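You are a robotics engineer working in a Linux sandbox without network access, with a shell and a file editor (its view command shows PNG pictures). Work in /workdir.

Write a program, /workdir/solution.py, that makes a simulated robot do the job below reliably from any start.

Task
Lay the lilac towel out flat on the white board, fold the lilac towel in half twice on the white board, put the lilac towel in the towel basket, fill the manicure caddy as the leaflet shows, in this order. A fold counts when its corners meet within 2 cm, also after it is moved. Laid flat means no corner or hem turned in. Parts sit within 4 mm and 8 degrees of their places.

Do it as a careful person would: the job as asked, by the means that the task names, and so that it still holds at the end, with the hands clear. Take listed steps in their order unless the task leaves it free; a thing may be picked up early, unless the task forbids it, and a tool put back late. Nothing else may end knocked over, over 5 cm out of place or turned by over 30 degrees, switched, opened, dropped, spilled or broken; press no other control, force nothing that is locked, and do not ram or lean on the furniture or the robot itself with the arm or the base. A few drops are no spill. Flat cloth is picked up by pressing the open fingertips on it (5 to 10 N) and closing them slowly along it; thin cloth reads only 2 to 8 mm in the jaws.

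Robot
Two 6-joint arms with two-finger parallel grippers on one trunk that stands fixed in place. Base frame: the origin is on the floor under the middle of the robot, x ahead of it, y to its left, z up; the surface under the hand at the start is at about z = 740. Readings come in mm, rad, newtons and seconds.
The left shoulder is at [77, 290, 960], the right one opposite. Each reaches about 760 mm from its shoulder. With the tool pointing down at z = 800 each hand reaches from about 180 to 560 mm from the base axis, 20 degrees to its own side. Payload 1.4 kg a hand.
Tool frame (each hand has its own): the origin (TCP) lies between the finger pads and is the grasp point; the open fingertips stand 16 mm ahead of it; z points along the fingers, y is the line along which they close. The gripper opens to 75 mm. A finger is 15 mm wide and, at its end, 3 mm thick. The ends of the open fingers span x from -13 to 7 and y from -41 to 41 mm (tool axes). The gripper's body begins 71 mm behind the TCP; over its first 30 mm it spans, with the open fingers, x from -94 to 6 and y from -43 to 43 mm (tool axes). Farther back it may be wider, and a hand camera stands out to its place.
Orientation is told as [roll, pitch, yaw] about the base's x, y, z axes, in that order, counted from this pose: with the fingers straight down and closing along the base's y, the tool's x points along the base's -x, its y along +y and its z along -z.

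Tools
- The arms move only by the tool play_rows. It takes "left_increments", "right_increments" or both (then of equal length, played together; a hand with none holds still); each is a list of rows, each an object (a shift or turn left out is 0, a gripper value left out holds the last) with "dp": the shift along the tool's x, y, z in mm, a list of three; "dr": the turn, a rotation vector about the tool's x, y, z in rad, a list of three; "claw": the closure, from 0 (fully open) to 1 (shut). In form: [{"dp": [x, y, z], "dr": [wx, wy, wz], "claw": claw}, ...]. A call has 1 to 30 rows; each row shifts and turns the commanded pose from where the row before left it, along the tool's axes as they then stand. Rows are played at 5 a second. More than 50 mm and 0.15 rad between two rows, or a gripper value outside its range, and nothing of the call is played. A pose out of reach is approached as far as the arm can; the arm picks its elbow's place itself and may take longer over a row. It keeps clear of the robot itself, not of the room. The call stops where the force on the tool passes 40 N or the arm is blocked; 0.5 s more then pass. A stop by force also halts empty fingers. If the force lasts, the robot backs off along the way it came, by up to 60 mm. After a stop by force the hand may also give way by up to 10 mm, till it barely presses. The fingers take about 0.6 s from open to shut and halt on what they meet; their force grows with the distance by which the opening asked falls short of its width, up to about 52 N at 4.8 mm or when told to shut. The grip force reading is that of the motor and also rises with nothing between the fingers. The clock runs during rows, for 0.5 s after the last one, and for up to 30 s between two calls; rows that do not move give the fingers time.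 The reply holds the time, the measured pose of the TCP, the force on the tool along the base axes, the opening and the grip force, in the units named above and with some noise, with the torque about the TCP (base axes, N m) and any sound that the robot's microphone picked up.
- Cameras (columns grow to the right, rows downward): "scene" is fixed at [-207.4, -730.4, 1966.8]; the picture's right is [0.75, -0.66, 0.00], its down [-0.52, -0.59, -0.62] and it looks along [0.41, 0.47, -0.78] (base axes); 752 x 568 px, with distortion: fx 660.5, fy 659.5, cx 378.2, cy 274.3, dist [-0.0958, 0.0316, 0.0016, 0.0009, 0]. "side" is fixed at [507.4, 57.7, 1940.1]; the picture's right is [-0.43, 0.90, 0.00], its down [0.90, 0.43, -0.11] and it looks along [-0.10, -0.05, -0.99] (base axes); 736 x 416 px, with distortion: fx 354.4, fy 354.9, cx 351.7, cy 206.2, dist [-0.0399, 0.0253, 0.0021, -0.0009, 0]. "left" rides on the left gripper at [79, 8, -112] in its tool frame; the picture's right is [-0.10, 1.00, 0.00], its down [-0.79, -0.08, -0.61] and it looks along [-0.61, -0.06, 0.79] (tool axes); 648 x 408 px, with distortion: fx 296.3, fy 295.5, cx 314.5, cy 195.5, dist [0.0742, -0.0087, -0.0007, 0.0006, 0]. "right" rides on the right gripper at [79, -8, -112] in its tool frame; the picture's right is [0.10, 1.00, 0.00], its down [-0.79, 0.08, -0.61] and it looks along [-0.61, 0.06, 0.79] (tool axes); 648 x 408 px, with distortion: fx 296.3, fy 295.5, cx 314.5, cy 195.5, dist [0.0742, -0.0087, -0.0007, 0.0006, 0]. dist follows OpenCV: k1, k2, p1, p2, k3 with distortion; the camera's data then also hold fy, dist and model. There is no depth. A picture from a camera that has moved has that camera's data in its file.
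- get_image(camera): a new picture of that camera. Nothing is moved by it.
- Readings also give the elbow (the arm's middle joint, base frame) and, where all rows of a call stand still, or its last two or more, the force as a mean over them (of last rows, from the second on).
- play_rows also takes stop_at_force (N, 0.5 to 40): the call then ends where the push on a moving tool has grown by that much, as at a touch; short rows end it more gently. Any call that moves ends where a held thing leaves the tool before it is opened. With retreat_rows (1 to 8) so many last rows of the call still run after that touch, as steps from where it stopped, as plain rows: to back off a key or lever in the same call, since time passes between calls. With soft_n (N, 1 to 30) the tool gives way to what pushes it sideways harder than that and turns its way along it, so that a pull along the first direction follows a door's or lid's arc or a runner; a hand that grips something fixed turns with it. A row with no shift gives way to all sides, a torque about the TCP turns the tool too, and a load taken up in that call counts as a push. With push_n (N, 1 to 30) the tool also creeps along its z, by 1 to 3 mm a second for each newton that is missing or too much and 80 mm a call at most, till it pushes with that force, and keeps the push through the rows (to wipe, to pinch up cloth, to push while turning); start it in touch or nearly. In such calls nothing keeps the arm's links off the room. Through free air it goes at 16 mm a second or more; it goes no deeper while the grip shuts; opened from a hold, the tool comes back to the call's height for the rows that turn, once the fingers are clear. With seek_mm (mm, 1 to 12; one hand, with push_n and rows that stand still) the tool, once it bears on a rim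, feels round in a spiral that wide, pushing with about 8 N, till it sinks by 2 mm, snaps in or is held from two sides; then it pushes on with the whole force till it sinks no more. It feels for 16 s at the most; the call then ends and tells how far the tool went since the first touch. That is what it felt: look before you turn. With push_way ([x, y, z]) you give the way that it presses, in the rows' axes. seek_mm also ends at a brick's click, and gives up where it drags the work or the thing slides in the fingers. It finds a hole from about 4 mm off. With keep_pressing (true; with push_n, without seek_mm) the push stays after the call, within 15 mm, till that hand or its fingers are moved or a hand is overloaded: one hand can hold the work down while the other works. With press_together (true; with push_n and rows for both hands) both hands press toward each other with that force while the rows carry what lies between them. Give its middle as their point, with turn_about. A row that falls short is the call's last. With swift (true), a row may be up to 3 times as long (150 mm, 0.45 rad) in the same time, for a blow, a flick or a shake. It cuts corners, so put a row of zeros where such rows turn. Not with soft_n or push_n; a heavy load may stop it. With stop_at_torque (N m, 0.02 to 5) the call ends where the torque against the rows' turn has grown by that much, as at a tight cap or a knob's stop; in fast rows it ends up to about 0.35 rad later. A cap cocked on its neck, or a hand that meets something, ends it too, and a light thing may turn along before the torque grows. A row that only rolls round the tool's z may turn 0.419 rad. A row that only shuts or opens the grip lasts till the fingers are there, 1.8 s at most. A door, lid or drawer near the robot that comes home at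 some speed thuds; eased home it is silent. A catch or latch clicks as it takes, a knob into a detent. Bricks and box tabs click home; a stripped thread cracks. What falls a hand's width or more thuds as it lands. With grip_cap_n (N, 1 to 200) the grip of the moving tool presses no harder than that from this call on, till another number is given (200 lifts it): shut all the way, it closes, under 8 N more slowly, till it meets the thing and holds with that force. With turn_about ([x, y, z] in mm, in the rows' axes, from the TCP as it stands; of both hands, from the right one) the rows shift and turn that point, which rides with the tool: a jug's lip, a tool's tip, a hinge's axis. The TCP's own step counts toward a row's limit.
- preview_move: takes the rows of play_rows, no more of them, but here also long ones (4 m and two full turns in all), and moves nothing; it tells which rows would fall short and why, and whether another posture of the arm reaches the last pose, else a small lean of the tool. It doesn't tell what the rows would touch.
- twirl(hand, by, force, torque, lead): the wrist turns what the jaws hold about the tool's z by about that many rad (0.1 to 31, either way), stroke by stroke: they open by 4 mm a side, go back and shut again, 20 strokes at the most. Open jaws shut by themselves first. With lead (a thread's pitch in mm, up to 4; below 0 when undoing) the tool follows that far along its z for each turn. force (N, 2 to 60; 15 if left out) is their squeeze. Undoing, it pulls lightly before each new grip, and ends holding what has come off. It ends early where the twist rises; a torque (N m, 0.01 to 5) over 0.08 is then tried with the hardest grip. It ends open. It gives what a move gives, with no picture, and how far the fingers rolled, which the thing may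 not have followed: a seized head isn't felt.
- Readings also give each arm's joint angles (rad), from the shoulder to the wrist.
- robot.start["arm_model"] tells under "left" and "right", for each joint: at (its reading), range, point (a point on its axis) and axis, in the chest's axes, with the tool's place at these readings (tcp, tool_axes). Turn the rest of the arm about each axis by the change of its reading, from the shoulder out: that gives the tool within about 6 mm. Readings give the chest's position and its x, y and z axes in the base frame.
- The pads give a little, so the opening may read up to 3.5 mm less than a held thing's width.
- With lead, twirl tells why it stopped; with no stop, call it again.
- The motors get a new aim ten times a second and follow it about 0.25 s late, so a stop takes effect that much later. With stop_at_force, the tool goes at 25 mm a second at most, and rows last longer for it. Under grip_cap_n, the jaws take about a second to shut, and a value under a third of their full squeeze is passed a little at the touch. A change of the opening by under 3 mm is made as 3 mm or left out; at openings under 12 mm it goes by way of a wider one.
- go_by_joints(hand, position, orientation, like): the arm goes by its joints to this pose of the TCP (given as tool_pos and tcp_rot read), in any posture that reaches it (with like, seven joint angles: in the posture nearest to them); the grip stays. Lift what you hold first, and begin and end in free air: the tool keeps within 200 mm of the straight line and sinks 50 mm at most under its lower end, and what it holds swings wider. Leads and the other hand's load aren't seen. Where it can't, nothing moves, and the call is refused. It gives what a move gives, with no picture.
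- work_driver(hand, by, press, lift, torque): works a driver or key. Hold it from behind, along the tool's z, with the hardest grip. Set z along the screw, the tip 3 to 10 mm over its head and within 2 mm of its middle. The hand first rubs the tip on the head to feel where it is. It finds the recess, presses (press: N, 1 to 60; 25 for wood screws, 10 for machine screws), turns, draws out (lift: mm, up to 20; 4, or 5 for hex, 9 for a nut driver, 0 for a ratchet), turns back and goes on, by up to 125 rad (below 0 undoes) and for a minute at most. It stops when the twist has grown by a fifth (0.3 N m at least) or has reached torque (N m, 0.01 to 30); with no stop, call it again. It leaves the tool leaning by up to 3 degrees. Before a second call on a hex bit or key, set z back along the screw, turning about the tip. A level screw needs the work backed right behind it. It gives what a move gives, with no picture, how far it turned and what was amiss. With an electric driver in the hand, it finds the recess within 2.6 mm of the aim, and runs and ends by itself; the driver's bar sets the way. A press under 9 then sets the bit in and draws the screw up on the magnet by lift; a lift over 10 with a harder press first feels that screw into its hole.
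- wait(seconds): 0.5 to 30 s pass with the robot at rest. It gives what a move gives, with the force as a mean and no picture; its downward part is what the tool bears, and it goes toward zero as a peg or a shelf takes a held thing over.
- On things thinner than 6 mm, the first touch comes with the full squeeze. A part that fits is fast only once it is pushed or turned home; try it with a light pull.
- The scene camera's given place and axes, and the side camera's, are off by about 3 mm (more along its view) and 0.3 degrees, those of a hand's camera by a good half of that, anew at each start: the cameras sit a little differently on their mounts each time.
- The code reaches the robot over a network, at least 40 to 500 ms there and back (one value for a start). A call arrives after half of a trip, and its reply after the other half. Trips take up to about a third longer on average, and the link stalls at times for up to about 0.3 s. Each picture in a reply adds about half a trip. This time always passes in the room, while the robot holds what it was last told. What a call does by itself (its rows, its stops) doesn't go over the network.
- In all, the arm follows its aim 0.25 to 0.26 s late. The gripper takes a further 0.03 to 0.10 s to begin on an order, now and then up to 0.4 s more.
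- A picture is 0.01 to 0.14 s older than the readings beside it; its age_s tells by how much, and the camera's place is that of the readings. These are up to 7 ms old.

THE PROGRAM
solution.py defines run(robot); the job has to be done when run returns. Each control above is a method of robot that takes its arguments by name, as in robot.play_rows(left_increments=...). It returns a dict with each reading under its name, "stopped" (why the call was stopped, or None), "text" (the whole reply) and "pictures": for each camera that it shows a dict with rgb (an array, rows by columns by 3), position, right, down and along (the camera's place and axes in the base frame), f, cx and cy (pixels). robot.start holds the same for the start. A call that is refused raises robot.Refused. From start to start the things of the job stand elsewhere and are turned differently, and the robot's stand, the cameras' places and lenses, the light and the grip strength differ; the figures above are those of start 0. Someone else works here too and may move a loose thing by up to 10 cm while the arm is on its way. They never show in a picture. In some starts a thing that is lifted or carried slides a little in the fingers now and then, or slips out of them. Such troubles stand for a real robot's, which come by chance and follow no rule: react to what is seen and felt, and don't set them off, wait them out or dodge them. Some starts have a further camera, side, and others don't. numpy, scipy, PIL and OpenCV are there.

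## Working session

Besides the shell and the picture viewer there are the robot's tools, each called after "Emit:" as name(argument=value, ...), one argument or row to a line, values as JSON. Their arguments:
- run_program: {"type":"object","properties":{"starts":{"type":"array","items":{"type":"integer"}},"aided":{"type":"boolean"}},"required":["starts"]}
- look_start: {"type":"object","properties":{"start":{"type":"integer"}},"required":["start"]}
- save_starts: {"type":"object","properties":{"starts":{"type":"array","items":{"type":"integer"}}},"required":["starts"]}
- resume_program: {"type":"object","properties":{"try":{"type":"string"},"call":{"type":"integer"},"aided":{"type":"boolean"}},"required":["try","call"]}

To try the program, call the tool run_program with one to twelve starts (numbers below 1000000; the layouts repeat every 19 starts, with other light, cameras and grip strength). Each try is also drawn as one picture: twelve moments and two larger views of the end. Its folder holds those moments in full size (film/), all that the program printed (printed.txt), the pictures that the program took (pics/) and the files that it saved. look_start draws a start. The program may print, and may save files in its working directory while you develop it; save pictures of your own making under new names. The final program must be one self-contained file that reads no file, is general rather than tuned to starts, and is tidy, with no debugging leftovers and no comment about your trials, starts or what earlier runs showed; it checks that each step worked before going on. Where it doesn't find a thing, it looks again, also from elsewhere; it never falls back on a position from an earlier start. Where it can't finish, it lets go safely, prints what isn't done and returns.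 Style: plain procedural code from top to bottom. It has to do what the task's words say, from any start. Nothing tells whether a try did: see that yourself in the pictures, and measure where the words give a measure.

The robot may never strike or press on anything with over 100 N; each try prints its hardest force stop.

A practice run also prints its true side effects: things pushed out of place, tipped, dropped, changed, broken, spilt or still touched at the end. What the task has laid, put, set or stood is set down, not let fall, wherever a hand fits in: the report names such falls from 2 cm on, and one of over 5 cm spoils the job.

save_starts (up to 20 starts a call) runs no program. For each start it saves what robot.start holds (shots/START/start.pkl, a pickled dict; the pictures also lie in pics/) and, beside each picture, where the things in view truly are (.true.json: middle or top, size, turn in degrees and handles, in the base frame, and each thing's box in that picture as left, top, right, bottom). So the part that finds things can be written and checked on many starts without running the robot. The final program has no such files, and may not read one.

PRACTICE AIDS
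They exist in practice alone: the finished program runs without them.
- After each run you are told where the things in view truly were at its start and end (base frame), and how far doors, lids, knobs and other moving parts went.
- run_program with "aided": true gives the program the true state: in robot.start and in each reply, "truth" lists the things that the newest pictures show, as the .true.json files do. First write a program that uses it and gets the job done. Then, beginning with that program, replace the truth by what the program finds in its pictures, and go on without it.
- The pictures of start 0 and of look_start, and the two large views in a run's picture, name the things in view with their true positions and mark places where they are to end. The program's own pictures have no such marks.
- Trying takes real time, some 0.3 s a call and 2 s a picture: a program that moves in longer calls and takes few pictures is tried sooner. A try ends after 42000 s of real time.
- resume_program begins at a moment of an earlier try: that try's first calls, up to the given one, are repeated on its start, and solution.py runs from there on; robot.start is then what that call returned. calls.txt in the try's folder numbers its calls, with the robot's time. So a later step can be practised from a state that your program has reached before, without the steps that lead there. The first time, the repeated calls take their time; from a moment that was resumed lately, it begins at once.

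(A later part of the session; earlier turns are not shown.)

```bash
cd /workdir; wc -l src/*; cat src/10_head.py src/20_kin.py src/30_cam.py
```

```text
   28 src/10_head.py
  110 src/20_kin.py
  299 src/30_cam.py
  306 src/40_move.py
  155 src/50_outline.py
  110 src/60_pinch.py
  182 src/62_flatten.py
  174 src/64_fold.py
  224 src/70_caddy.py
  295 src/80_fill.py
   17 src/90_run.py
 1900 total
"""Flatten, fold and put away the lilac towel, then fill the manicure caddy.

Lengths are in mm, angles in rad, places in the base frame. The hand cameras do the seeing. The white
board and the caddy have known shapes, so every picture of them also corrects the arms' readings.
"""
from types import SimpleNamespace

import cv2
import numpy as np
from scipy import ndimage
from scipy.spatial.transform import Rotation

HANDS = ("left", "right")
SIDE = {"left": 1.0, "right": -1.0}
OTHER = {"left": "right", "right": "left"}
UP = np.array([0.0, 0.0, 1.0])

TABLE_Z = 740.0
BOARD_Z = 745.0
BOARD_SIZE = np.array([360.0, 440.0])
SHELF_TOP = 876.0
SHELF_SIZE = np.array([304.0, 900.0])


class GiveUp(Exception):
    """A step cannot be finished."""


# ---------------------------------------------------------------- geometry and the arms' kinematics

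UPPER_ARM, FOREARM, FOREARM_BEND, WRIST_LINK = 264.0, 252.2, 0.2397, 74.0
TOOL_OFFSET = np.array([44.0, 0.0, 166.3])
JOINT_LOW = np.array([-2.5, -1.0, 0.50, -1.45, -1.45, -1.98])
JOINT_HIGH = np.array([2.5, 2.0, 2.90, 1.48, 1.45, 1.98])
JOINT_STIFFNESS = np.array([80.0, 80.0, 80.0, 10.0, 10.0, 10.0])
JOINT_DRAG = np.radians([0.2, 0.85, 0.5, 0.6, 0.4, 0.3])
FINGERTIP = np.array([4.0, 0.0, 16.0])


def unit(v):
    v = np.asarray(v, float)
    return v / (np.linalg.norm(v, axis=-1, keepdims=True) + 1e-12)


def norm(v):
    return np.linalg.norm(v, axis=-1)


def wrap(angle):
    return (angle + np.pi) % (2 * np.pi) - np.pi


def heading(angle):
    return np.stack([np.cos(angle), np.sin(angle)], -1)


def bearing(v):
    return np.arctan2(v[..., 1], v[..., 0])


def at_height(xy, z):
    xy = np.asarray(xy, float)[..., :2]
    return np.concatenate([xy, np.broadcast_to(np.asarray(z, float), xy.shape[:-1])[..., None]], -1)


def turn(axis, angle):
    """Rotation matrices about the x, y or z axis (0, 1, 2)."""
    angle = np.asarray(angle, float)
    i, j = (axis + 1) % 3, (axis + 2) % 3
    m = np.zeros(angle.shape + (3, 3))
    m[..., axis, axis] = 1
    m[..., i, i] = m[..., j, j] = np.cos(angle)
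    m[..., j, i] = np.sin(angle)
    m[..., i, j] = -m[..., j, i]
    return m


def rot_of(vector):
    return cv2.Rodrigues(np.asarray(vector, float))[0]


def vec_of(matrix):
    return Rotation.from_matrix(matrix).as_rotvec()


def tool_axes(yaw, pitch):
    """Fingers down and closing level, leaning forward by pitch, facing the way yaw."""
    return turn(2, yaw) @ turn(1, np.pi - np.asarray(pitch, float))


def arm_base(hand):
    return np.array([60.0, 300.0 * SIDE[hand], 960.0])


def azimuth(hand, place):
    return bearing(np.asarray(place)[..., :2] - arm_base(hand)[:2])


def chain(hand, q):
    """The tool's place and axes, and a point on and the direction of each joint's axis."""
    plane = turn(2, q[0])
    tilt = np.cumsum(q[1:4])
    shoulder = arm_base(hand) + 20.0 * plane[:, 0]
    elbow = shoulder + UPPER_ARM * plane @ turn(1, tilt[0])[:, 2]
    wrist = elbow + FOREARM * plane @ turn(1, tilt[1] - FOREARM_BEND)[:, 2]
    link = plane @ turn(1, tilt[2])
    cross = wrist + WRIST_LINK * link[:, 2]
    axes = link @ turn(0, q[4]) @ turn(2, q[5])
    points = np.array([arm_base(hand), shoulder, elbow, wrist, cross, cross])
    ways = np.array([UP, plane[:, 1], plane[:, 1], plane[:, 1], link[:, 0], axes[:, 2]])
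    return cross + axes @ TOOL_OFFSET, axes, points, ways


def joints_for(hand, place, axes):
    """Joint angles for tool poses; a pose that is too far gives a straight elbow."""
    cross = place - axes @ TOOL_OFFSET - arm_base(hand)
    swing = bearing(cross)
    m = turn(2, -swing) @ axes
    tilt = np.arctan2(m[..., 0, 2], m[..., 2, 2]) % (2 * np.pi)
    out = norm(cross[..., :2]) - 20.0 - WRIST_LINK * np.sin(tilt)
    high = cross[..., 2] - WRIST_LINK * np.cos(tilt)
    bend = np.arccos(np.clip((out ** 2 + high ** 2 - UPPER_ARM ** 2 - FOREARM ** 2) / (2 * UPPER_ARM * FOREARM), -1, 1))
    shoulder = np.arctan2(out, high) - np.arctan2(FOREARM * np.sin(bend), UPPER_ARM + FOREARM * np.cos(bend))
    elbow = bend + FOREARM_BEND
    return np.stack([swing, shoulder, elbow, tilt - shoulder - elbow, -np.arcsin(np.clip(m[..., 1, 2], -1, 1)),
                     np.arctan2(m[..., 1, 0], m[..., 1, 1])], -1)


def joint_room(q):
    """How far the joints are from their ends; below zero is out of reach."""
    return np.minimum(q - JOINT_LOW, JOINT_HIGH - q).min(-1)


def read_pose(reply, hand):
    axes = Rotation.from_euler("xyz", reply[hand + "_tcp_rot"]).as_matrix() @ tool_axes(0.0, 0.0)
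    return np.array(reply[hand + "_tool_pos"], float), axes


# ---------------------------------------------------------------- cameras and self-calibration
#
# One Kalman filter holds, for each arm, joint offsets (6), sag of shoulder and elbow (2), a shift of
# its foot (3), the camera's seat (6) and the play that the joints have at present (6), and then
# x, y and yaw of the board and of the caddy.

ARM_SIGMA = np.r_[np.radians([0.7, 1.5, 1.5, 2.5, 1.5, 1.2, 0.5, 0.5]), 7.0, 3.0, 3.0,
                  [1.2] * 3, [0.003] * 3, np.radians([0.15, 0.15, 0.2, 0.3, 0.3, 0.3])]
SLOT = {"left": slice(0, 23), "right": slice(23, 46), "board": slice(46, 49), "caddy": slice(49, 52)}
FINGER_PARTS = (np.array([[8, -1, 17], [-8, -1, 17], [8, 3, 17], [8, 8, -15], [-32, -1, -12], [8, -1, -15]], float),
                np.array([[8, 8, -15], [-32, -1, -12], [8, -1, -15], [7, 27, -52], [7, 28, -70], [-50, -1, -36],
                          [-50, -1, -70], [-50, 28, -70]], float))
PALM = np.array([[x, y, z] for x in (-20, 8) for y in (-45, 45) for z in (-59, -100)], float)


def true_joints(st, hand, q, belief=None):
    x = (st.belief if belief is None else belief)[SLOT[hand]]
    forearm = np.sin(q[1] + q[2] - FOREARM_BEND)
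    sag = np.array([0, x[6] * (np.sin(q[1]) + forearm - 1.5), x[7] * (forearm - 0.9), 0, 0, 0])
    return q + x[:6] + sag + x[17:] * np.exp(-norm(q - st.seen_at[hand]) / 0.8)


def true_pose(st, hand, q, belief=None):
    place, axes = chain(hand, true_joints(st, hand, q, belief))[:2]
    return place + (st.belief if belief is None else belief)[SLOT[hand]][8:11], axes


def joints_to_read(st, hand, place, axes):
    """The joint readings at which the tool truly has this pose."""
    q = joints_for(hand, place - st.belief[SLOT[hand]][8:11], axes)
    middle = q.reshape(-1, 6).mean(0)
    return q - (true_joints(st, hand, middle) - middle)


def seat_camera(st, view, belief=None):
    """The view with its camera where the calibration puts it."""
    x = (st.belief if belief is None else belief)[SLOT[view.name]]
    place, axes = true_pose(st, view.name, view.q, belief)
    own = st.camera[view.name]
    return SimpleNamespace(**{**vars(view), "place": place + axes @ (own.place + x[11:14]), "tool": place,
                              "tool_axes": axes, "axes": axes @ rot_of(x[14:17]) @ own.axes})


def raw_view(name, picture):
    u, _, vt = np.linalg.svd(np.array([picture["right"], picture["down"], picture["along"]], float).T)
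    lens = np.array([[picture["f"], 0, picture["cx"]], [0, picture.get("fy", picture["f"]), picture["cy"]], [0, 0, 1.0]])
    return SimpleNamespace(name=name, rgb=np.asarray(picture["rgb"]), place=np.array(picture["position"], float),
                           axes=u @ vt, lens=lens, dist=np.array(picture.get("dist", np.zeros(5)), float))


def finger_mask(st, hand, width):
    """The part of a hand's picture that its own gripper leaves free."""
    own = st.camera[hand]
    free = np.ones(own.rgb.shape[:2], np.uint8)
    for part in [PALM] + [(part + [0, width / 2, 0]) * [1, side, 1] for part in FINGER_PARTS for side in (-1, 1)]:
        cv2.fillConvexPoly(free, cv2.convexHull(np.int32(project(own, part))), 0)
    return cv2.erode(free, np.ones((7, 7), np.uint8))


def hide_arm(st, view, hand):
    """Leave out of a view what this arm covers."""
    place, axes = pose_now(st, hand)
    joints = chain(hand, joints_now(st, hand))[2]
    centres, radii = balls(place, axes, st.reply[hand + "_grip_width"])
    centres = np.concatenate([centres] + [np.linspace(joints[i], joints[i + 1], 9) for i in (1, 2, 3)])
    radii = np.r_[radii + 10, np.full(27, 60.0)]
    depths = (centres - view.place) @ view.axes[:, 2]
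    for pixel, depth, radius in zip(project(view, centres), depths, radii):
        if depth > radius:
            cv2.circle(view.free, (int(pixel[0]), int(pixel[1])), int(1.15 * view.lens[0, 0] * radius / depth), 0, -1)


def past_shelf(eye, points):
    """Whether the lines of sight from eye down through these points miss the robot's own shelf."""
    way = points - eye
    level = eye + way * ((SHELF_TOP - eye[..., 2]) / np.minimum(way[..., 2], -1e-6))[..., None]
    return (eye[..., 2] < SHELF_TOP) | (np.abs(level[..., :2]) > SHELF_SIZE / 2 + 3).any(-1)


def make_view(st, name, picture):
    view = raw_view(name, picture)
    view.soft = cv2.GaussianBlur(view.rgb.astype(np.float32), (0, 0), 0.7) + 3.0
    view.free = np.ones(view.rgb.shape[:2], np.uint8)
    if name in HANDS:
        axes = view.axes @ st.camera[name].axes.T
        view.q = joints_for(name, view.place - axes @ st.camera[name].place, axes)
        view.free = finger_mask(st, name, st.reply[name + "_grip_width"])
        view = seat_camera(st, view)
    pixels = np.stack(np.meshgrid(*[np.arange(0, size + 7, 8) for size in view.free.shape[::-1]]), -1)
    clear = past_shelf(view.place, view.place + rays(view, pixels)).astype(np.uint8)
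    view.free &= cv2.erode(np.kron(clear, np.ones((8, 8), np.uint8)), np.ones((9, 9), np.uint8))[:len(view.free), :view.free.shape[1]]
    for hand in HANDS:
        if hand != name:
            hide_arm(st, view, hand)
    return view


def look(st, name):
    return make_view(st, name, st.robot.get_image(camera=name)["pictures"][name])


def project(view, points):
    local = (np.asarray(points, float) - view.place) @ view.axes
    depth = np.maximum(local[..., 2], 1.0)
    x, y = local[..., 0] / depth, local[..., 1] / depth
    k1, k2, p1, p2, k3 = view.dist
    r2 = np.minimum(x * x + y * y, 2.2)
    gain = 1 + r2 * (k1 + r2 * (k2 + r2 * k3))
    u = view.lens[0, 0] * (x * gain + 2 * p1 * x * y + p2 * (r2 + 2 * x * x)) + view.lens[0, 2]
    v = view.lens[1, 1] * (y * gain + p1 * (r2 + 2 * y * y) + 2 * p2 * x * y) + view.lens[1, 2]
    return np.clip(np.stack([u, v], -1), -5000, 5000)


def rays(view, pixels):
    pixels = np.asarray(pixels, float)
    flat = cv2.undistortPointsIter(pixels.reshape(-1, 1, 2), view.lens, view.dist, None, None, (3, 20, 1e-7))
    return (at_height(flat.reshape(-1, 2), 1.0) @ view.axes.T).reshape(pixels.shape[:-1] + (3,))


def on_level(view, pixels, z):
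    way = rays(view, pixels)
    return view.place + way * ((z - view.place[2]) / way[..., 2])[..., None]


def sample(image, pixels):
    """The image's values at these pixels; zero outside the picture."""
    flat = pixels.reshape(-1, 2).astype(np.float32)
    rows = -(-len(flat) // 1024)
    grid = np.resize(flat, (rows, 1024, 2))
    values = cv2.remap(image.astype(np.float32), grid[..., 0], grid[..., 1], cv2.INTER_LINEAR)
    return values.reshape((-1,) + image.shape[2:])[:len(flat)].reshape(pixels.shape[:-1] + image.shape[2:])


def in_sight(view, pixels):
    return sample(view.free, pixels) > 0.99


def level_grid(low, high, step, z):
    """Points on a level; the first index runs along x, the second along y."""
    x, y = np.meshgrid(np.arange(low[0], high[0], step), np.arange(low[1], high[1], step), indexing="ij")
    return np.stack([x, y, np.full_like(x, z)], -1)


def placed(pose, points):
    """Points of a thing that stands at pose (x, y, yaw), in the base frame."""
    return np.asarray(points, float) @ turn(2, pose[2]).T + [pose[0], pose[1], 0.0]


def local_to(pose, points):
    return (np.asarray(points, float)[..., :2] - pose[:2]) @ turn(2, pose[2])[:2, :2]


def pose_of(st, thing):
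    return st.belief[SLOT[thing]].copy()


def set_pose(st, thing, pose, spread):
    """Take a thing's pose as newly found, to within spread."""
    slot = SLOT[thing]
    st.belief[slot] = pose
    st.doubt[slot, :] = st.doubt[:, slot] = 0
    st.doubt[slot, slot] = np.diag(np.array([spread, spread, spread / 200]) ** 2)


def loosen(st, thing, spread):
    st.doubt[SLOT[thing], SLOT[thing]] += np.diag(np.array([spread, spread, spread / 200]) ** 2)


def register(st, view, thing, find_edges, reaches, least):
    """Fit the calibration and the thing's pose to its edges in a hand's picture.

    find_edges(view, pose, reach) gives points of the thing, the pixels where its edges were found within
    reach of them, and the edges' normals. Returns the view as corrected, or None if they do not fit.
    """
    hand = view.name
    play = np.arange(SLOT[hand].stop - 6, SLOT[hand].stop)
    kept = np.ones(len(st.belief))
    kept[play] = 0.8 * np.exp(-norm(view.q - st.seen_at[hand]) / 0.8)
    prior, doubt = st.belief * kept, st.doubt * np.outer(kept, kept)
    doubt[play, play] += ARM_SIGMA[17:] ** 2 * (1 - kept[play] ** 2)
    seen_before, st.seen_at[hand] = st.seen_at[hand], view.q
    used = np.r_[SLOT[hand], SLOT[thing]]
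    steps = np.r_[ARM_SIGMA, 1.0, 1.0, 0.005] * 0.01
    belief, trust = prior.copy(), np.linalg.inv(doubt)

    def pixels(guess, points):
        return project(seat_camera(st, view, guess), placed(guess[SLOT[thing]], points))

    for reach in reaches:
        points, found, normals = find_edges(seat_camera(st, view, belief), belief[SLOT[thing]], reach)
        if len(points) < least:
            st.seen_at[hand] = seen_before
            return None
        now = pixels(belief, points)
        slope = np.zeros((len(points), len(belief)))
        for index, step in zip(used, steps):
            slope[:, index] = ((pixels(belief + step * (np.arange(len(belief)) == index), points) - now) * normals).sum(1) / step
        miss = ((found - now) * normals).sum(1)
        change = np.zeros(len(belief))
        for scale in (reach, reach / 2, reach / 4, reach / 6):
            left = miss - slope @ change
            weight = 1 / (1 + (left / max(scale, 0.6)) ** 2) ** 2 * min(1.0, 25 / len(points)) / 0.5 ** 2
            gained = trust + slope.T @ (slope * weight[:, None])
            change = np.linalg.solve(gained, slope.T @ (weight * miss) + trust @ (prior - belief))
        belief += change
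    fits = np.abs(miss - slope @ change) < 1.2
    if fits.sum() < least or fits.mean() < 0.6 or (belief - prior) @ trust @ (belief - prior) > 45:
        st.seen_at[hand] = seen_before
        return None
    st.belief, st.doubt = belief, np.linalg.inv(gained)
    return seat_camera(st, view)


def edge_profiles(view, points, along, outward, reach):
    """Lines of pixels across a modelled edge, running outward: middles, normals, offsets and pixels."""
    middle = project(view, points)
    way = unit(project(view, points + along) - middle)
    normals = np.stack([-way[:, 1], way[:, 0]], -1)
    normals *= np.sign(((project(view, points + outward) - middle) * normals).sum(1))[:, None]
    offsets = np.arange(-reach - 3, reach + 3.1, 0.5)
    return middle, normals, offsets, middle[:, None] + offsets[None, :, None] * normals[:, None]


def step_offset(profiles, offsets, best, span):
    """Where each profile makes its step, within the window of span samples that starts at best."""
    window = np.take_along_axis(profiles, best[:, None] + np.arange(span + 1), 1)
    share = np.clip((window - window[:, :1]) / (window[:, -1:] - window[:, :1] + 1e-9), 0, 1)
    return offsets[best + span] - 0.5 * (share.sum(1) - 0.5)


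# ---------------------------------------------------------------- the white board

def warmth(colours):
    """Low on the board and the towel, high on wood."""
    return np.log((colours[..., 0] + 1e-3) / (colours[..., 2] + 1e-3))


def rectangle(size):
    return np.array([[1, 1], [-1, 1], [-1, -1], [1, -1]]) * np.asarray(size) / 2


def board_edges(view, pose, reach):
    corners = at_height(rectangle(BOARD_SIZE), BOARD_Z)
    points = np.concatenate([np.linspace(a, b, 70)[1:-1] for a, b in zip(corners, np.roll(corners, -1, 0))])
    along = np.repeat(unit(np.roll(corners, -1, 0) - corners), 68, 0) @ turn(2, pose[2]).T
    middle, normals, offsets, lines = edge_profiles(view, placed(pose, points), along, np.cross(along, UP), reach)
    colours, free = sample(view.soft, lines), in_sight(view, lines)
    warm, blue, span = warmth(colours), colours[..., 2], 12
    rise = warm[:, span:] - warm[:, :-span]
    rise *= free[:, span:] & free[:, :-span] & (blue[:, :-span] > np.maximum(85, 1.15 * blue[:, span:]))
    rise *= (warm[:, :-span] < 0.5) & (colours[:, :-span, 1] > 0.97 * blue[:, :-span]) & (colours[:, span:, 0] > 60)
    best, good = rise.argmax(1), rise.max(1) > 0.25
    offset = step_offset(blue, offsets, best, span)
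    return points[good], (middle + offset[:, None] * normals)[good], normals[good]


def best_rectangle(score, grid, size, bands, yaws):
    """The pose of a rectangle that best fits a map. bands: (from, to, weight), by distance outside its outline."""
    step = grid[1, 0, 0] - grid[0, 0, 0]
    half = int((norm(size) / 2 + 30) / step)
    offsets = level_grid([-half * step] * 2, [(half + 0.5) * step] * 2, step, 0.0)
    best = (-np.inf, None)
    for yaw in yaws:
        outside = (np.abs(local_to(np.array([0, 0, yaw]), offsets)) - np.asarray(size) / 2).max(-1)
        kernel = np.zeros(outside.shape, np.float32)
        for low, high, weight in bands:
            band = (outside >= low) & (outside < high)
            kernel[band] = weight / band.sum()
        fit = cv2.filter2D(score.astype(np.float32), -1, kernel, borderType=cv2.BORDER_CONSTANT)
        cell = np.unravel_index(fit.argmax(), fit.shape)
        best = max(best, (fit[cell], np.r_[grid[cell][:2], yaw]), key=lambda item: item[0])
    return best


def find_board(st, views):
    """Search these views for the board; True if it is there."""
    grid = level_grid((100, -520), (900, 520), 5.0, BOARD_Z)
    votes, count = np.zeros(grid.shape[:2]), np.zeros(grid.shape[:2])
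    for view in views:
        pixels = project(view, grid)
        colours, free = sample(view.soft, pixels), in_sight(view, pixels)
        warm, light = warmth(colours), colours[..., 0] > 0.45 * np.percentile(view.soft[..., 0], 97)
        vote = free * light * np.clip((0.47 - warm) / 0.08, -1, 1)
        votes, count = votes + vote, count + np.abs(vote)
    fit, pose = best_rectangle(votes / np.maximum(count, 1), grid, BOARD_SIZE, ((-35, -5, 1), (5, 30, -1)),
                               np.radians(np.arange(-90, 90, 3)))
    if fit > 0.7:
        set_pose(st, "board", pose, 10.0)
    return fit > 0.7


def look_at_board(st, hand):
    """A picture by this hand, its camera's pose corrected by the board's edges where they show."""
    view = look(st, hand)
    fitted = register(st, view, "board", board_edges, (28, 12, 5, 3), 40)
    st.board_seen = fitted is not None
    return fitted or view
```

```bash
cd /workdir; cat src/40_move.py src/50_outline.py
```

```text
# ---------------------------------------------------------------- room for the hands

BODY_BALLS = np.array([[85, 0, -119, 31], [45, 0, -110, 22], [-44, 0, -166, 45], [-44, 0, -120, 40]]
                      + [[x, y, -88, 24] for x in (-16, -72) for y in (-32, 0, 32)], float)
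FINGER_BALLS = np.array([[-3, 1, 6, 9], [-8, 2, -10, 14], [-14, 3, -28, 20], [-8, 12, -56, 17], [-34, 12, -56, 17]], float)


def balls(place, axes, width, fingers=True):
    """Centres and radii of balls that fill the hand at these poses."""
    parts = [BODY_BALLS] + [(FINGER_BALLS + [0, width / 2, 0, 0]) * [1, side, 1, 1] for side in (-1, 1) if fingers]
    parts = np.concatenate(parts)
    return place[..., None, :] + parts[:, :3] @ np.swapaxes(axes, -1, -2), parts[:, 3]


def block(pose, size, top, rim=0.0):
    """An upright prism to keep clear of: a rectangle with a rounded rim about it."""
    return SimpleNamespace(pose=np.asarray(pose, float), size=np.asarray(size, float), top=top, rim=rim)


def gap_to(thing, centres, radii):
    beside = norm(np.maximum(np.abs(local_to(thing.pose, centres)) - thing.size / 2, 0)) - thing.rim
    above = centres[..., 2] - thing.top
    return (np.hypot(np.maximum(beside, 0), np.maximum(above, 0)) + np.minimum(np.maximum(beside, above), 0) - radii).min(-1)


def round_the_board(st):
    """Blocks for whatever stands about the board: bottles to its left, the leaflet behind them, last the basket."""
    board = pose_of(st, "board")
    far, side = BOARD_SIZE / 2
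    return [block([*placed(board, [x, y, 0])[:2], board[2]], size, top)
            for x, y, size, top in ((0, side + 320, (900, 600), 838), (far + 230, side + 50, (400, 640), 1010),
                                    (0, -side - 310, (900, 600), 788))]


def in_the_way(st, hand):
    """The blocks about the board, and one for the other hand while that holds the towel."""
    centres = balls(*pose_now(st, OTHER[hand]), 40.0)[0]
    middle = (centres.min(0) + centres.max(0)) / 2
    other = block([*middle[:2], 0], np.ptp(centres, axis=0)[:2], centres[:, 2].max() + 60, 45)
    return [other] * (OTHER[hand] in st.grips) + round_the_board(st)


def clearance(place, axes, width, things):
    """The smallest gap between the hand and these things, the table and the robot's own stand."""
    centres, radii = balls(place, axes, width)
    stand = [block([0, 0, 0], SHELF_SIZE, SHELF_TOP), block([0, 0, 0], (0, 0), 2000, 70)]
    stand += [block([*arm_base(hand)[:2], 0], (0, 0), 1040, 70) for hand in HANDS]
    body, body_radii = balls(place, axes, width, fingers=False)
    gaps = [gap_to(thing, centres, radii) for thing in things + stand] + [(body[..., 2] - body_radii).min(-1) - BOARD_Z]
    return np.min(gaps, 0)


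def hands_apart(left, right):
    """The gap between the two hands at these poses."""
    (a, a_radii), (b, b_radii) = balls(*left, 40.0), balls(*right, 40.0)
    return (norm(a[..., :, None, :] - b[..., None, :, :]) - a_radii[:, None] - b_radii).min((-1, -2))


def reachable(st, hand, place, axes):
    return joint_room(joints_to_read(st, hand, place, axes))


# ---------------------------------------------------------------- moving the arms

def joints_now(st, hand):
    return joints_for(hand, *read_pose(st.reply, hand))


def pose_now(st, hand):
    return true_pose(st, hand, joints_now(st, hand))


def claw_for(width):
    return float(np.clip(1 - width / 75.0, 0, 1))


def play(st, aims, widths=None, **options):
    """Play aims in joint space, one a row. widths: for a hand, the openings that it takes along the way."""
    for first in range(0, len(next(iter(aims.values()))), 30):
        rows = {}
        for hand, path in aims.items():
            place, axes = chain(hand, st.aim[hand])[:2]
            rows[hand + "_increments"] = []
            for index in range(first, min(first + 30, len(path))):
                st.aim[hand] = path[index]
                new_place, new_axes = chain(hand, path[index])[:2]
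                row = {"dp": (axes.T @ (new_place - place)).tolist(), "dr": vec_of(axes.T @ new_axes).tolist()}
                if hand in (widths or {}):
                    row["claw"] = claw_for(np.broadcast_to(widths[hand], len(path))[index])
                rows[hand + "_increments"].append(row)
                place, axes = new_place, new_axes
        st.reply = st.robot.play_rows(**rows, **options)
        if st.reply["stopped"] or "out of reach" in st.reply["text"]:
            for hand in aims:
                st.aim[hand], st.adrift[hand] = joints_now(st, hand), True
            return False
    return True


def follow(st, paths, speed=45.0, widths=None, **options):
    """Move along paths in joint space, of equal length; each joint's aim leads it by its drag."""
    aims, effort = {}, 0.0
    for hand, path in paths.items():
        moves = np.diff(np.concatenate([[joints_now(st, hand)], path]), axis=0)
        led = np.clip(path + JOINT_DRAG * np.tanh(moves * len(path) / 0.01), JOINT_LOW - 0.02, JOINT_HIGH + 0.02)
        aims[hand] = np.concatenate([[st.aim[hand]], led])
        places, axes = zip(*[chain(hand, q)[:2] for q in aims[hand]])
        turns = norm(vec_of(np.swapaxes(axes[:-1], 1, 2) @ np.array(axes[1:])))
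        effort = np.maximum(effort, np.maximum(norm(np.diff(places, axis=0)) / speed, turns / 0.13))
    done = np.r_[0, np.cumsum(effort + 1e-6)]
    count = int(np.ceil(done[-1] + min(2.5, done[-1]) + 0.5))
    pace = np.minimum(np.minimum((np.arange(count) + 1) / 2, (count - np.arange(count) - 0.5) / 3.5), 1)
    marks = np.cumsum(pace) * done[-1] / pace.sum()
    return play(st, {hand: np.stack([np.interp(marks, done, joint) for joint in path.T], -1)
                     for hand, path in aims.items()}, widths, **options)


def through(st, hand, poses):
    """A path in joint space on straight lines through true poses, from where the hand is."""
    poses, shares = [pose_now(st, hand)] + list(poses), np.linspace(0, 1, 13)[1:]
    path = []
    for (start, start_axes), (end, end_axes) in zip(poses, poses[1:]):
        first, last = joints_to_read(st, hand, start, start_axes), joints_to_read(st, hand, end, end_axes)
        swing = vec_of(start_axes.T @ end_axes)
        for share in shares:
            axes = start_axes @ rot_of(share * swing) if norm(swing) < 0.5 else true_pose(st, hand, first + share * (last - first))[1]
            path.append(joints_to_read(st, hand, start + share * (end - start), axes))
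    return np.clip(path, JOINT_LOW, JOINT_HIGH)


def go(st, poses, speed=30.0, widths=None, **options):
    """Take hands on straight lines through their lists of poses."""
    return follow(st, {hand: through(st, hand, way) for hand, way in poses.items()}, speed, widths, **options)


def swing_to(st, goals, things, widths=None, speed=45.0):
    """Take hands to poses by their joints, by a higher way where the direct one passes too near these things."""
    paths = {}
    for hand, (place, axes) in goals.items():
        start, end = joints_now(st, hand), np.clip(joints_to_read(st, hand, place, axes), JOINT_LOW, JOINT_HIGH)
        best = (-np.inf, None)
        for rise in (0.0, 0.15, 0.3, 0.5, 0.7):
            shares = np.linspace(0, 1, 25)[1:, None]
            arch = np.minimum(1.6 * np.sin(np.pi * shares), 1) * rise * np.array([0, -1, 0.25, 0.4, 0, 0])
            path = np.clip(start + shares * (end - start) + arch, JOINT_LOW, JOINT_HIGH)
            places, turned = map(np.array, zip(*[true_pose(st, hand, q) for q in path]))
            gaps = np.minimum(clearance(places, turned, 75.0, things), places[:, 2] - 790)
            spare = min((gaps - np.minimum(25, np.linspace(gaps[0], gaps[-1], len(gaps)) - 3)).min(), 0)
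            best = max(best, (spare, path), key=lambda item: item[0])
        paths[hand] = best[1]
    arrived = follow(st, paths, speed, widths)
    for hand in goals:
        if arrived and st.adrift[hand]:
            anchor(st, hand)
    return arrived


def anchor(st, hand):
    """After a stop the commanded pose is only roughly known: set it anew."""
    place, axes = chain(hand, st.aim[hand])[:2]
    angles = Rotation.from_matrix(axes @ tool_axes(0.0, 0.0).T).as_euler("xyz")
    try:
        st.reply = st.robot.go_by_joints(hand=hand, position=place.tolist(), orientation=angles.tolist(),
                                         like=st.reply[hand + "_joint angles"])
        st.adrift[hand] = bool(st.reply["stopped"])
    except st.robot.Refused:
        pass


def settle(st, goals, within=2.0, tries=3):
    """Close in on true poses, joint by joint, against the joints' drag."""
    for _ in range(tries):
        aims = {}
        for hand, (place, axes) in goals.items():
            now, now_axes = pose_now(st, hand)
            if norm(now - place) > within or norm(vec_of(now_axes.T @ axes)) > 0.01 * within:
                q, wanted = joints_now(st, hand), joints_to_read(st, hand, place, axes)
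                way = np.sign(wanted - q) * (np.abs(wanted - q) > 0.0008 * within)
                lead = np.clip(way * (st.aim[hand] - q), 0.6 * JOINT_DRAG, 1.6 * JOINT_DRAG)
                aims[hand] = np.clip(q + 0.8 * (wanted - q) + way * lead, JOINT_LOW - 0.03, JOINT_HIGH + 0.03)
        if not aims:
            return True
        shift_aims(st, aims)
    return all(norm(pose_now(st, hand)[0] - place) <= within for hand, (place, _) in goals.items())


def shift_aims(st, aims, widths=None, rows=3):
    """Bring the aims straight to these joint angles."""
    rows = max(rows, *[int(np.abs(aim - st.aim[hand]).sum() / 0.09) + 1 for hand, aim in aims.items()])
    return play(st, {hand: np.linspace(st.aim[hand], aim, rows + 1)[1:] for hand, aim in aims.items()}, widths)


def tip_pose(tip, axes):
    return tip - axes @ FINGERTIP, axes


def tip_now(st, hand):
    place, axes = pose_now(st, hand)
    return place + axes @ FINGERTIP


def least_costly(st, hand, tip, axes, cost, things, width, room=0.05):
    """Of these axes, the least costly with which the fingertips get to tip: (cost, pose), or (inf, None)."""
    place = tip - axes @ FINGERTIP
    q = joints_to_read(st, hand, place, axes)
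    cost = np.where(joint_room(q) > room, cost + np.maximum(0.85 - q[:, 2], 0), np.inf)
    fit = np.isfinite(cost)
    cost[fit] += np.where(clearance(place[fit], axes[fit], width, things) > 5, 0, np.inf)
    best = cost.argmin()
    return cost[best], (place[best], axes[best]) if np.isfinite(cost[best]) else None


def leaning(st, hand, tip, axes, things, width=5.0):
    """The pose nearest to these axes that has the fingertips at tip, or as near to it as the arm reaches."""
    spin, lean = [grid.ravel() for grid in np.meshgrid(np.arange(-12, 13) * 0.15, np.arange(-10, 29) * 0.05)]
    facing = turn(2, azimuth(hand, tip))
    choices = facing @ turn(1, -lean) @ facing.T @ turn(2, spin) @ axes
    easy = arm_base(hand) + 400 * turn(2, azimuth(hand, pose_of(st, "board")))[:, 0]
    for share in np.linspace(0, 1, 21):
        pose = least_costly(st, hand, tip + share * (easy - tip) * [1, 1, 0], choices, np.abs(lean) + 1.5 * np.abs(spin), things, width)[1]
        if pose is not None:
            return pose
    raise GiveUp("the arm does not get there")


def pressing(hand, q, force):
    """The aim at which an arm that is held at q pushes with this force at its fingertips."""
    place, axes, points, ways = chain(hand, q)
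    torques = np.cross(ways, place + axes @ FINGERTIP - points) @ force / 1000
    return q + torques / JOINT_STIFFNESS + 0.6 * JOINT_DRAG * np.tanh(torques / JOINT_STIFFNESS / JOINT_DRAG)


def set_jaws(st, widths, rows=1):
    """Open or shut the fingers, evenly over so many rows."""
    steps = {hand: np.linspace(st.reply[hand + "_grip_width"], width, rows + 1)[1:] for hand, width in widths.items()}
    tremble = np.array([0, 0, 0, 0, 0, 1e-3]) * ((rows - 1 - np.arange(rows)) % 2)[:, None]
    play(st, {hand: st.aim[hand] + tremble for hand in widths}, steps)


def park(st, hands):
    """Hands high and to the side, out of each other's way and of the cameras'."""
    spots = {hand: (np.array([290.0, 330.0 * SIDE[hand], 990.0]), tool_axes(0.0, 0.25)) for hand in hands}
    spots = {hand: spot for hand, spot in spots.items() if norm(pose_now(st, hand)[0] - spot[0]) > 40}
    if spots:
        swing_to(st, spots, round_the_board(st))


def viewpoint(st, hand, points, things, distance=420.0, unlike=(), width=0.0):
    """A pose from which this hand's camera sees the points well: steeply, from about that distance."""
    random = np.random.default_rng(0)
    count, middle, own = 30000, points.mean(0), st.camera[hand]
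    margin = cv2.erode(finger_mask(st, hand, width), np.ones((25, 25), np.uint8), borderValue=0)
    sight = unit(np.c_[random.normal(0, 0.6, (count, 2)), np.ones(count)])
    tried = np.c_[middle + sight * distance * random.uniform(0.7, 1.5, (count, 1)), random.uniform(-0.3, 0.9, count),
                  random.normal(0, 0.35, count), random.uniform(-1.8, 1.8, count)]
    for spread in (1.0, 1.0, 0.5, 0.0):
        camera = tried[:, :3]
        axes = tool_axes(azimuth(hand, camera), tried[:, 3]) @ turn(0, tried[:, 4]) @ turn(2, tried[:, 5])
        place = camera - axes @ own.place
        q = joints_to_read(st, hand, place, axes)
        fit = (joint_room(q) > 0.08) & (q[:, 2] > 0.8) & (place[:, 2] > 850)
        fit[fit] = clearance(place[fit], axes[fit], width, things) > 30
        if not fit.any():
            raise GiveUp("no pose to look from")
        place, axes, camera, q, tried = place[fit], axes[fit], camera[fit], q[fit], tried[fit]
        local, away = (points - place[:, None]) @ axes, camera[:, None] - points
        seen = sample(margin, project(own, local)) * ((local - own.place) @ own.axes[:, 2] > 50)
        seen *= past_shelf(camera[:, None], points)
        score = (4 * seen.mean(1) - np.arccos(unit(away)[..., 2]).mean(1)
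                 - np.abs(np.log(norm(away).mean(1) / distance)) - 0.1 * norm(q - joints_now(st, hand)))
        for other in unlike:
            score -= 2.0 * np.exp(-(norm(unit(camera - middle) - unit(other - middle)) / 0.3) ** 2)
        best = tried[np.argsort(-score)[:40]]
        tried = np.repeat(best, 50, 0)
        tried = np.r_[best, tried + spread * random.normal(size=tried.shape) * [30, 30, 30, 0.1, 0.1, 0.2]]
    return place[score.argmax()], axes[score.argmax()]


def board_points(st):
    return placed(pose_of(st, "board"), level_grid((-200, -240), (201, 241), 80, BOARD_Z).reshape(-1, 3))


def look_over(st, hand, points, views=(), distance=420.0):
    """Take the hand to where it sees these points, from a side that these views have not taken, and look."""
    things = in_the_way(st, hand)
    swing_to(st, {hand: viewpoint(st, hand, points, things, distance, [view.place for view in views])}, things, {hand: 0.0})
    return look_at_board(st, hand)


def locate_board(st, views):
    """Find the board in these views, else in new ones of the table ahead."""
    for hand, ahead in (("left", 400.0), ("right", 400.0), ("left", 540.0), ("right", 540.0), (None, None)):
        if find_board(st, views):
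            fitted = [register(st, seat_camera(st, view), "board", board_edges, (28, 12, 5, 3), 40)
                      for view in views if view.name in HANDS]
            if any(fitted) or hand is None:
                return
        else:
            set_pose(st, "board", (ahead or 0.0, 0.0, 0.0), 100.0)
        if hand:
            park(st, HANDS)
            things = round_the_board(st)
            views = views + [look(st, "scene")]
            swing_to(st, {hand: viewpoint(st, hand, board_points(st), things)}, things, {hand: 0.0})
            views.append(look(st, hand))
    raise GiveUp("the white board is not to be seen")
# ---------------------------------------------------------------- seeing the towel

TOWEL_LONG, TOWEL_SHORT = 366.0, 274.0
CLOTH_Z = 748.0
CELL = 2.0


def lilac(colours):
    """About zero on white, grey and wood, high on the towel."""
    return np.log((colours[..., 0] + 1) * (colours[..., 2] + 1) / (colours[..., 1] + 1) ** 2)


def towel_map(st, view, z=CLOTH_Z):
    """The towel as this view shows it on a level about the board: its mask, what is in sight, and its shading."""
    middle = pose_of(st, "board")[:2]
    grid = level_grid(middle - (320, 600), middle + (320, 380), CELL, z)
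    pixels = project(view, grid)
    colours = sample(view.soft, pixels)
    seen = in_sight(view, pixels) & (unit(view.place - grid)[..., 2] > 0.35)
    score = cv2.GaussianBlur(lilac(colours), (0, 0), 0.7)
    cool = seen & (warmth(colours) < 0.45)
    near = cool & (np.abs(grid[..., 0] - middle[0]) < 220) & (grid[..., 1] < middle[1] + 230)
    mask = np.zeros(seen.shape, bool)
    if (score[near] > 0.2).sum() > 200:
        cloth = np.median(score[near & (score > 0.16)])
        labels, count = ndimage.label(ndimage.binary_opening(cool & (score > cloth - 0.17)))
        sizes = ndimage.sum(near, labels, np.arange(1, count + 1))
        mask = ndimage.binary_fill_holes(np.isin(labels, 1 + np.flatnonzero(sizes > 0.2 * sizes.max(initial=0))))
    return SimpleNamespace(grid=grid[..., :2], mask=mask, seen=seen, shade=np.log(colours.sum(-1) + 1), view=view,
                           area=mask.sum() * CELL ** 2)


def read_map(towel, layer, points):
    return sample(layer, ((np.asarray(points)[..., :2] - towel.grid[0, 0]) / CELL)[..., ::-1])


def outline(towel):
    """Points 2 mm apart round the towel, counterclockwise, and which of them are true edge, not the end of sight."""
    fine = cv2.resize(cv2.GaussianBlur(towel.mask.astype(np.float32), (0, 0), 0.6), None, fx=2, fy=2) > 0.4
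    contours = cv2.findContours(fine.astype(np.uint8), cv2.RETR_EXTERNAL, cv2.CHAIN_APPROX_NONE)[0]
    if not contours:
        return np.zeros((0, 2)), np.zeros(0, bool)
    points = towel.grid[0, 0] + (max(contours, key=len)[:, 0, ::-1] - 0.5) * CELL / 2
    points = ndimage.gaussian_filter1d(points, 1.5, axis=0, mode="wrap")
    if cv2.contourArea(points.astype(np.float32), True) < 0:
        points = points[::-1]
    run = np.r_[0, np.cumsum(norm(np.diff(points, axis=0)))]
    points = np.stack([np.interp(np.arange(0, run[-1], 2.0), run, column) for column in points.T], -1)
    return points, read_map(towel, ndimage.binary_erosion(towel.seen, iterations=2), points) > 0.9


def fit_line(points):
    middle = points.mean(0)
    way = np.linalg.svd(points - middle, full_matrices=False)[2][0]
    return middle, way * np.sign(way @ (points[-1] - points[0]))


def cross(a, b):
    return a[..., 0] * b[..., 1] - a[..., 1] * b[..., 0]


def towel_corners(towel):
    """The outline's corners: place, the ways and straight lengths of the two sides, and how like a hem's corner each is."""
    points, real = outline(towel)
    if len(points) < 80:
        return []
    ahead, behind = np.roll(points, -13, 0) - points, np.roll(points, 13, 0) - points
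    angle = (bearing(behind) - bearing(ahead)) % (2 * np.pi)
    corners = []
    for index in np.flatnonzero((angle == ndimage.minimum_filter1d(angle, 19, mode="wrap")) & (angle < 2.35) & real):
        lines, lengths = [], []
        for sense in (1, -1):
            chosen = (index + sense * np.arange(4, min(200, len(points) // 2))) % len(points)
            side, count = points[chosen], 12
            while count < len(side) and real[chosen[count]]:
                middle, way = fit_line(side[:count + 1])
                if np.abs(cross(side[:count + 1] - middle, way)).max() > 2.2 + 0.022 * count:
                    break
                count += 3
            lines.append((fit_line(side[:min(count, 28)]), fit_line(side[:count])[1]))
            lengths.append(2.0 * count + 6 if real[chosen[:9]].all() else 0.0)
        ((a, a_way), a_far), ((b, b_way), b_far) = lines
        place = a + a_way * cross(b - a, b_way) / (cross(a_way, b_way) + 1e-9)
        blunt = norm(points - place).min()
        if blunt > 14:
            place = points[index]
        opening = (bearing(b_way) - bearing(a_way)) % (2 * np.pi)
        inside = place + np.arange(7, 46, 2.0)[:, None, None] * a_way + np.arange(7, 46, 2.0)[None, :, None] * b_way
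        rough = np.percentile(norm(np.stack(np.gradient(read_map(towel, towel.shade, inside), 2.0), -1)), 95)
        flaws = ((opening - np.pi / 2) / 0.2) ** 2 + (max(blunt - 3, 0) / 4) ** 2 + (max(rough - 0.004, 0) / 0.008) ** 2
        flaws += sum((max(75 - length, 0) / 35) ** 2 for length in lengths)
        corners.append(SimpleNamespace(place=place, sides=np.array([a_far, b_far]), lengths=np.array(lengths), opening=opening,
                                       inward=unit(a_way + b_way), like=1 / (1 + flaws)))
    return corners


def corner_near(towel, place, within):
    """The place of the outline's corner that is nearest to this one, or None."""
    places = [corner.place for corner in towel_corners(towel) if corner.opening > 1.0 and norm(corner.place - place) < within]
    return min(places, key=lambda found: norm(found - place), default=None)


def see_towel(st):
    """A map of the whole towel, from further places if the first picture does not show all of it."""
    views, best, points = [], (0.0, None), board_points(st)
    for hand in ("right", "left", "right", "left"):
        park(st, [OTHER[hand]])
        loosen(st, "board", 1.0)
        view = look_over(st, hand, points, views)
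        if not st.board_seen:
            locate_board(st, [view])
            park(st, [OTHER[hand]])
            view = look_over(st, hand, board_points(st))
        views.append(view)
        towel = towel_map(st, view)
        if towel.area < 12000:
            points = board_points(st) - [0, 300 * (hand == "left"), 0]
            continue
        edge, real = outline(towel)
        best = max(best, (real.mean(), towel), key=lambda item: item[0])
        if best[0] > 0.98:
            break
        points = at_height(edge.mean(0) + (edge[::8] - edge.mean(0)) * 1.3, CLOTH_Z)
    if best[1] is None:
        raise GiveUp("the towel is not to be seen")
    return best[1]


def as_rectangle(st, view, size, z):
    """The towel's corners by (far, hand), if it lies squarely on the board as a smooth rectangle of this size."""
    towel, board = towel_map(st, view, z), pose_of(st, "board")
    edge = outline(towel)[0]
    if len(edge) < 80:
        return None
    local = local_to(board, edge)
    tips = [(local @ way).argmax() for way in rectangle((2, 2))]
    sides = [edge[np.arange(a, b + len(edge) * (b < a)) % len(edge)] for a, b in zip(tips, np.roll(tips, -1))]
    if min(map(len, sides)) < 40:
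        return None
    places = []
    for before, after in zip(sides[-1:] + sides[:-1], sides):
        (a, a_way), (b, b_way) = fit_line(before[-40:-6]), fit_line(after[6:40])
        places.append(a + a_way * cross(b - a, b_way) / (cross(a_way, b_way) + 1e-9))
    places = np.array(places)
    spans = local_to(board, places) - local_to(board, np.roll(places, -1, 0))
    flaws = {"size": np.abs(norm(spans) - np.tile(size, 2)).max() / 13,
             "skew": abs(norm(places[0] - places[2]) - norm(places[1] - places[3])) / 26,
             "blunt": norm(places - edge[tips]).max() / 11,
             "bent": max(np.abs(cross(side - a, unit(b - a))).max() for side, a, b in zip(sides, places, np.roll(places, -1, 0))) / 15,
             "turned": np.abs(spans[1::2, 0]).max() / size[1] / 0.2,
             "off": (np.abs(local) / (BOARD_SIZE / 2)).max()}
    st.flaws = flaws
    return dict(zip(((1, "left"), (0, "left"), (0, "right"), (1, "right")), places)) if max(flaws.values()) < 1 else None
```

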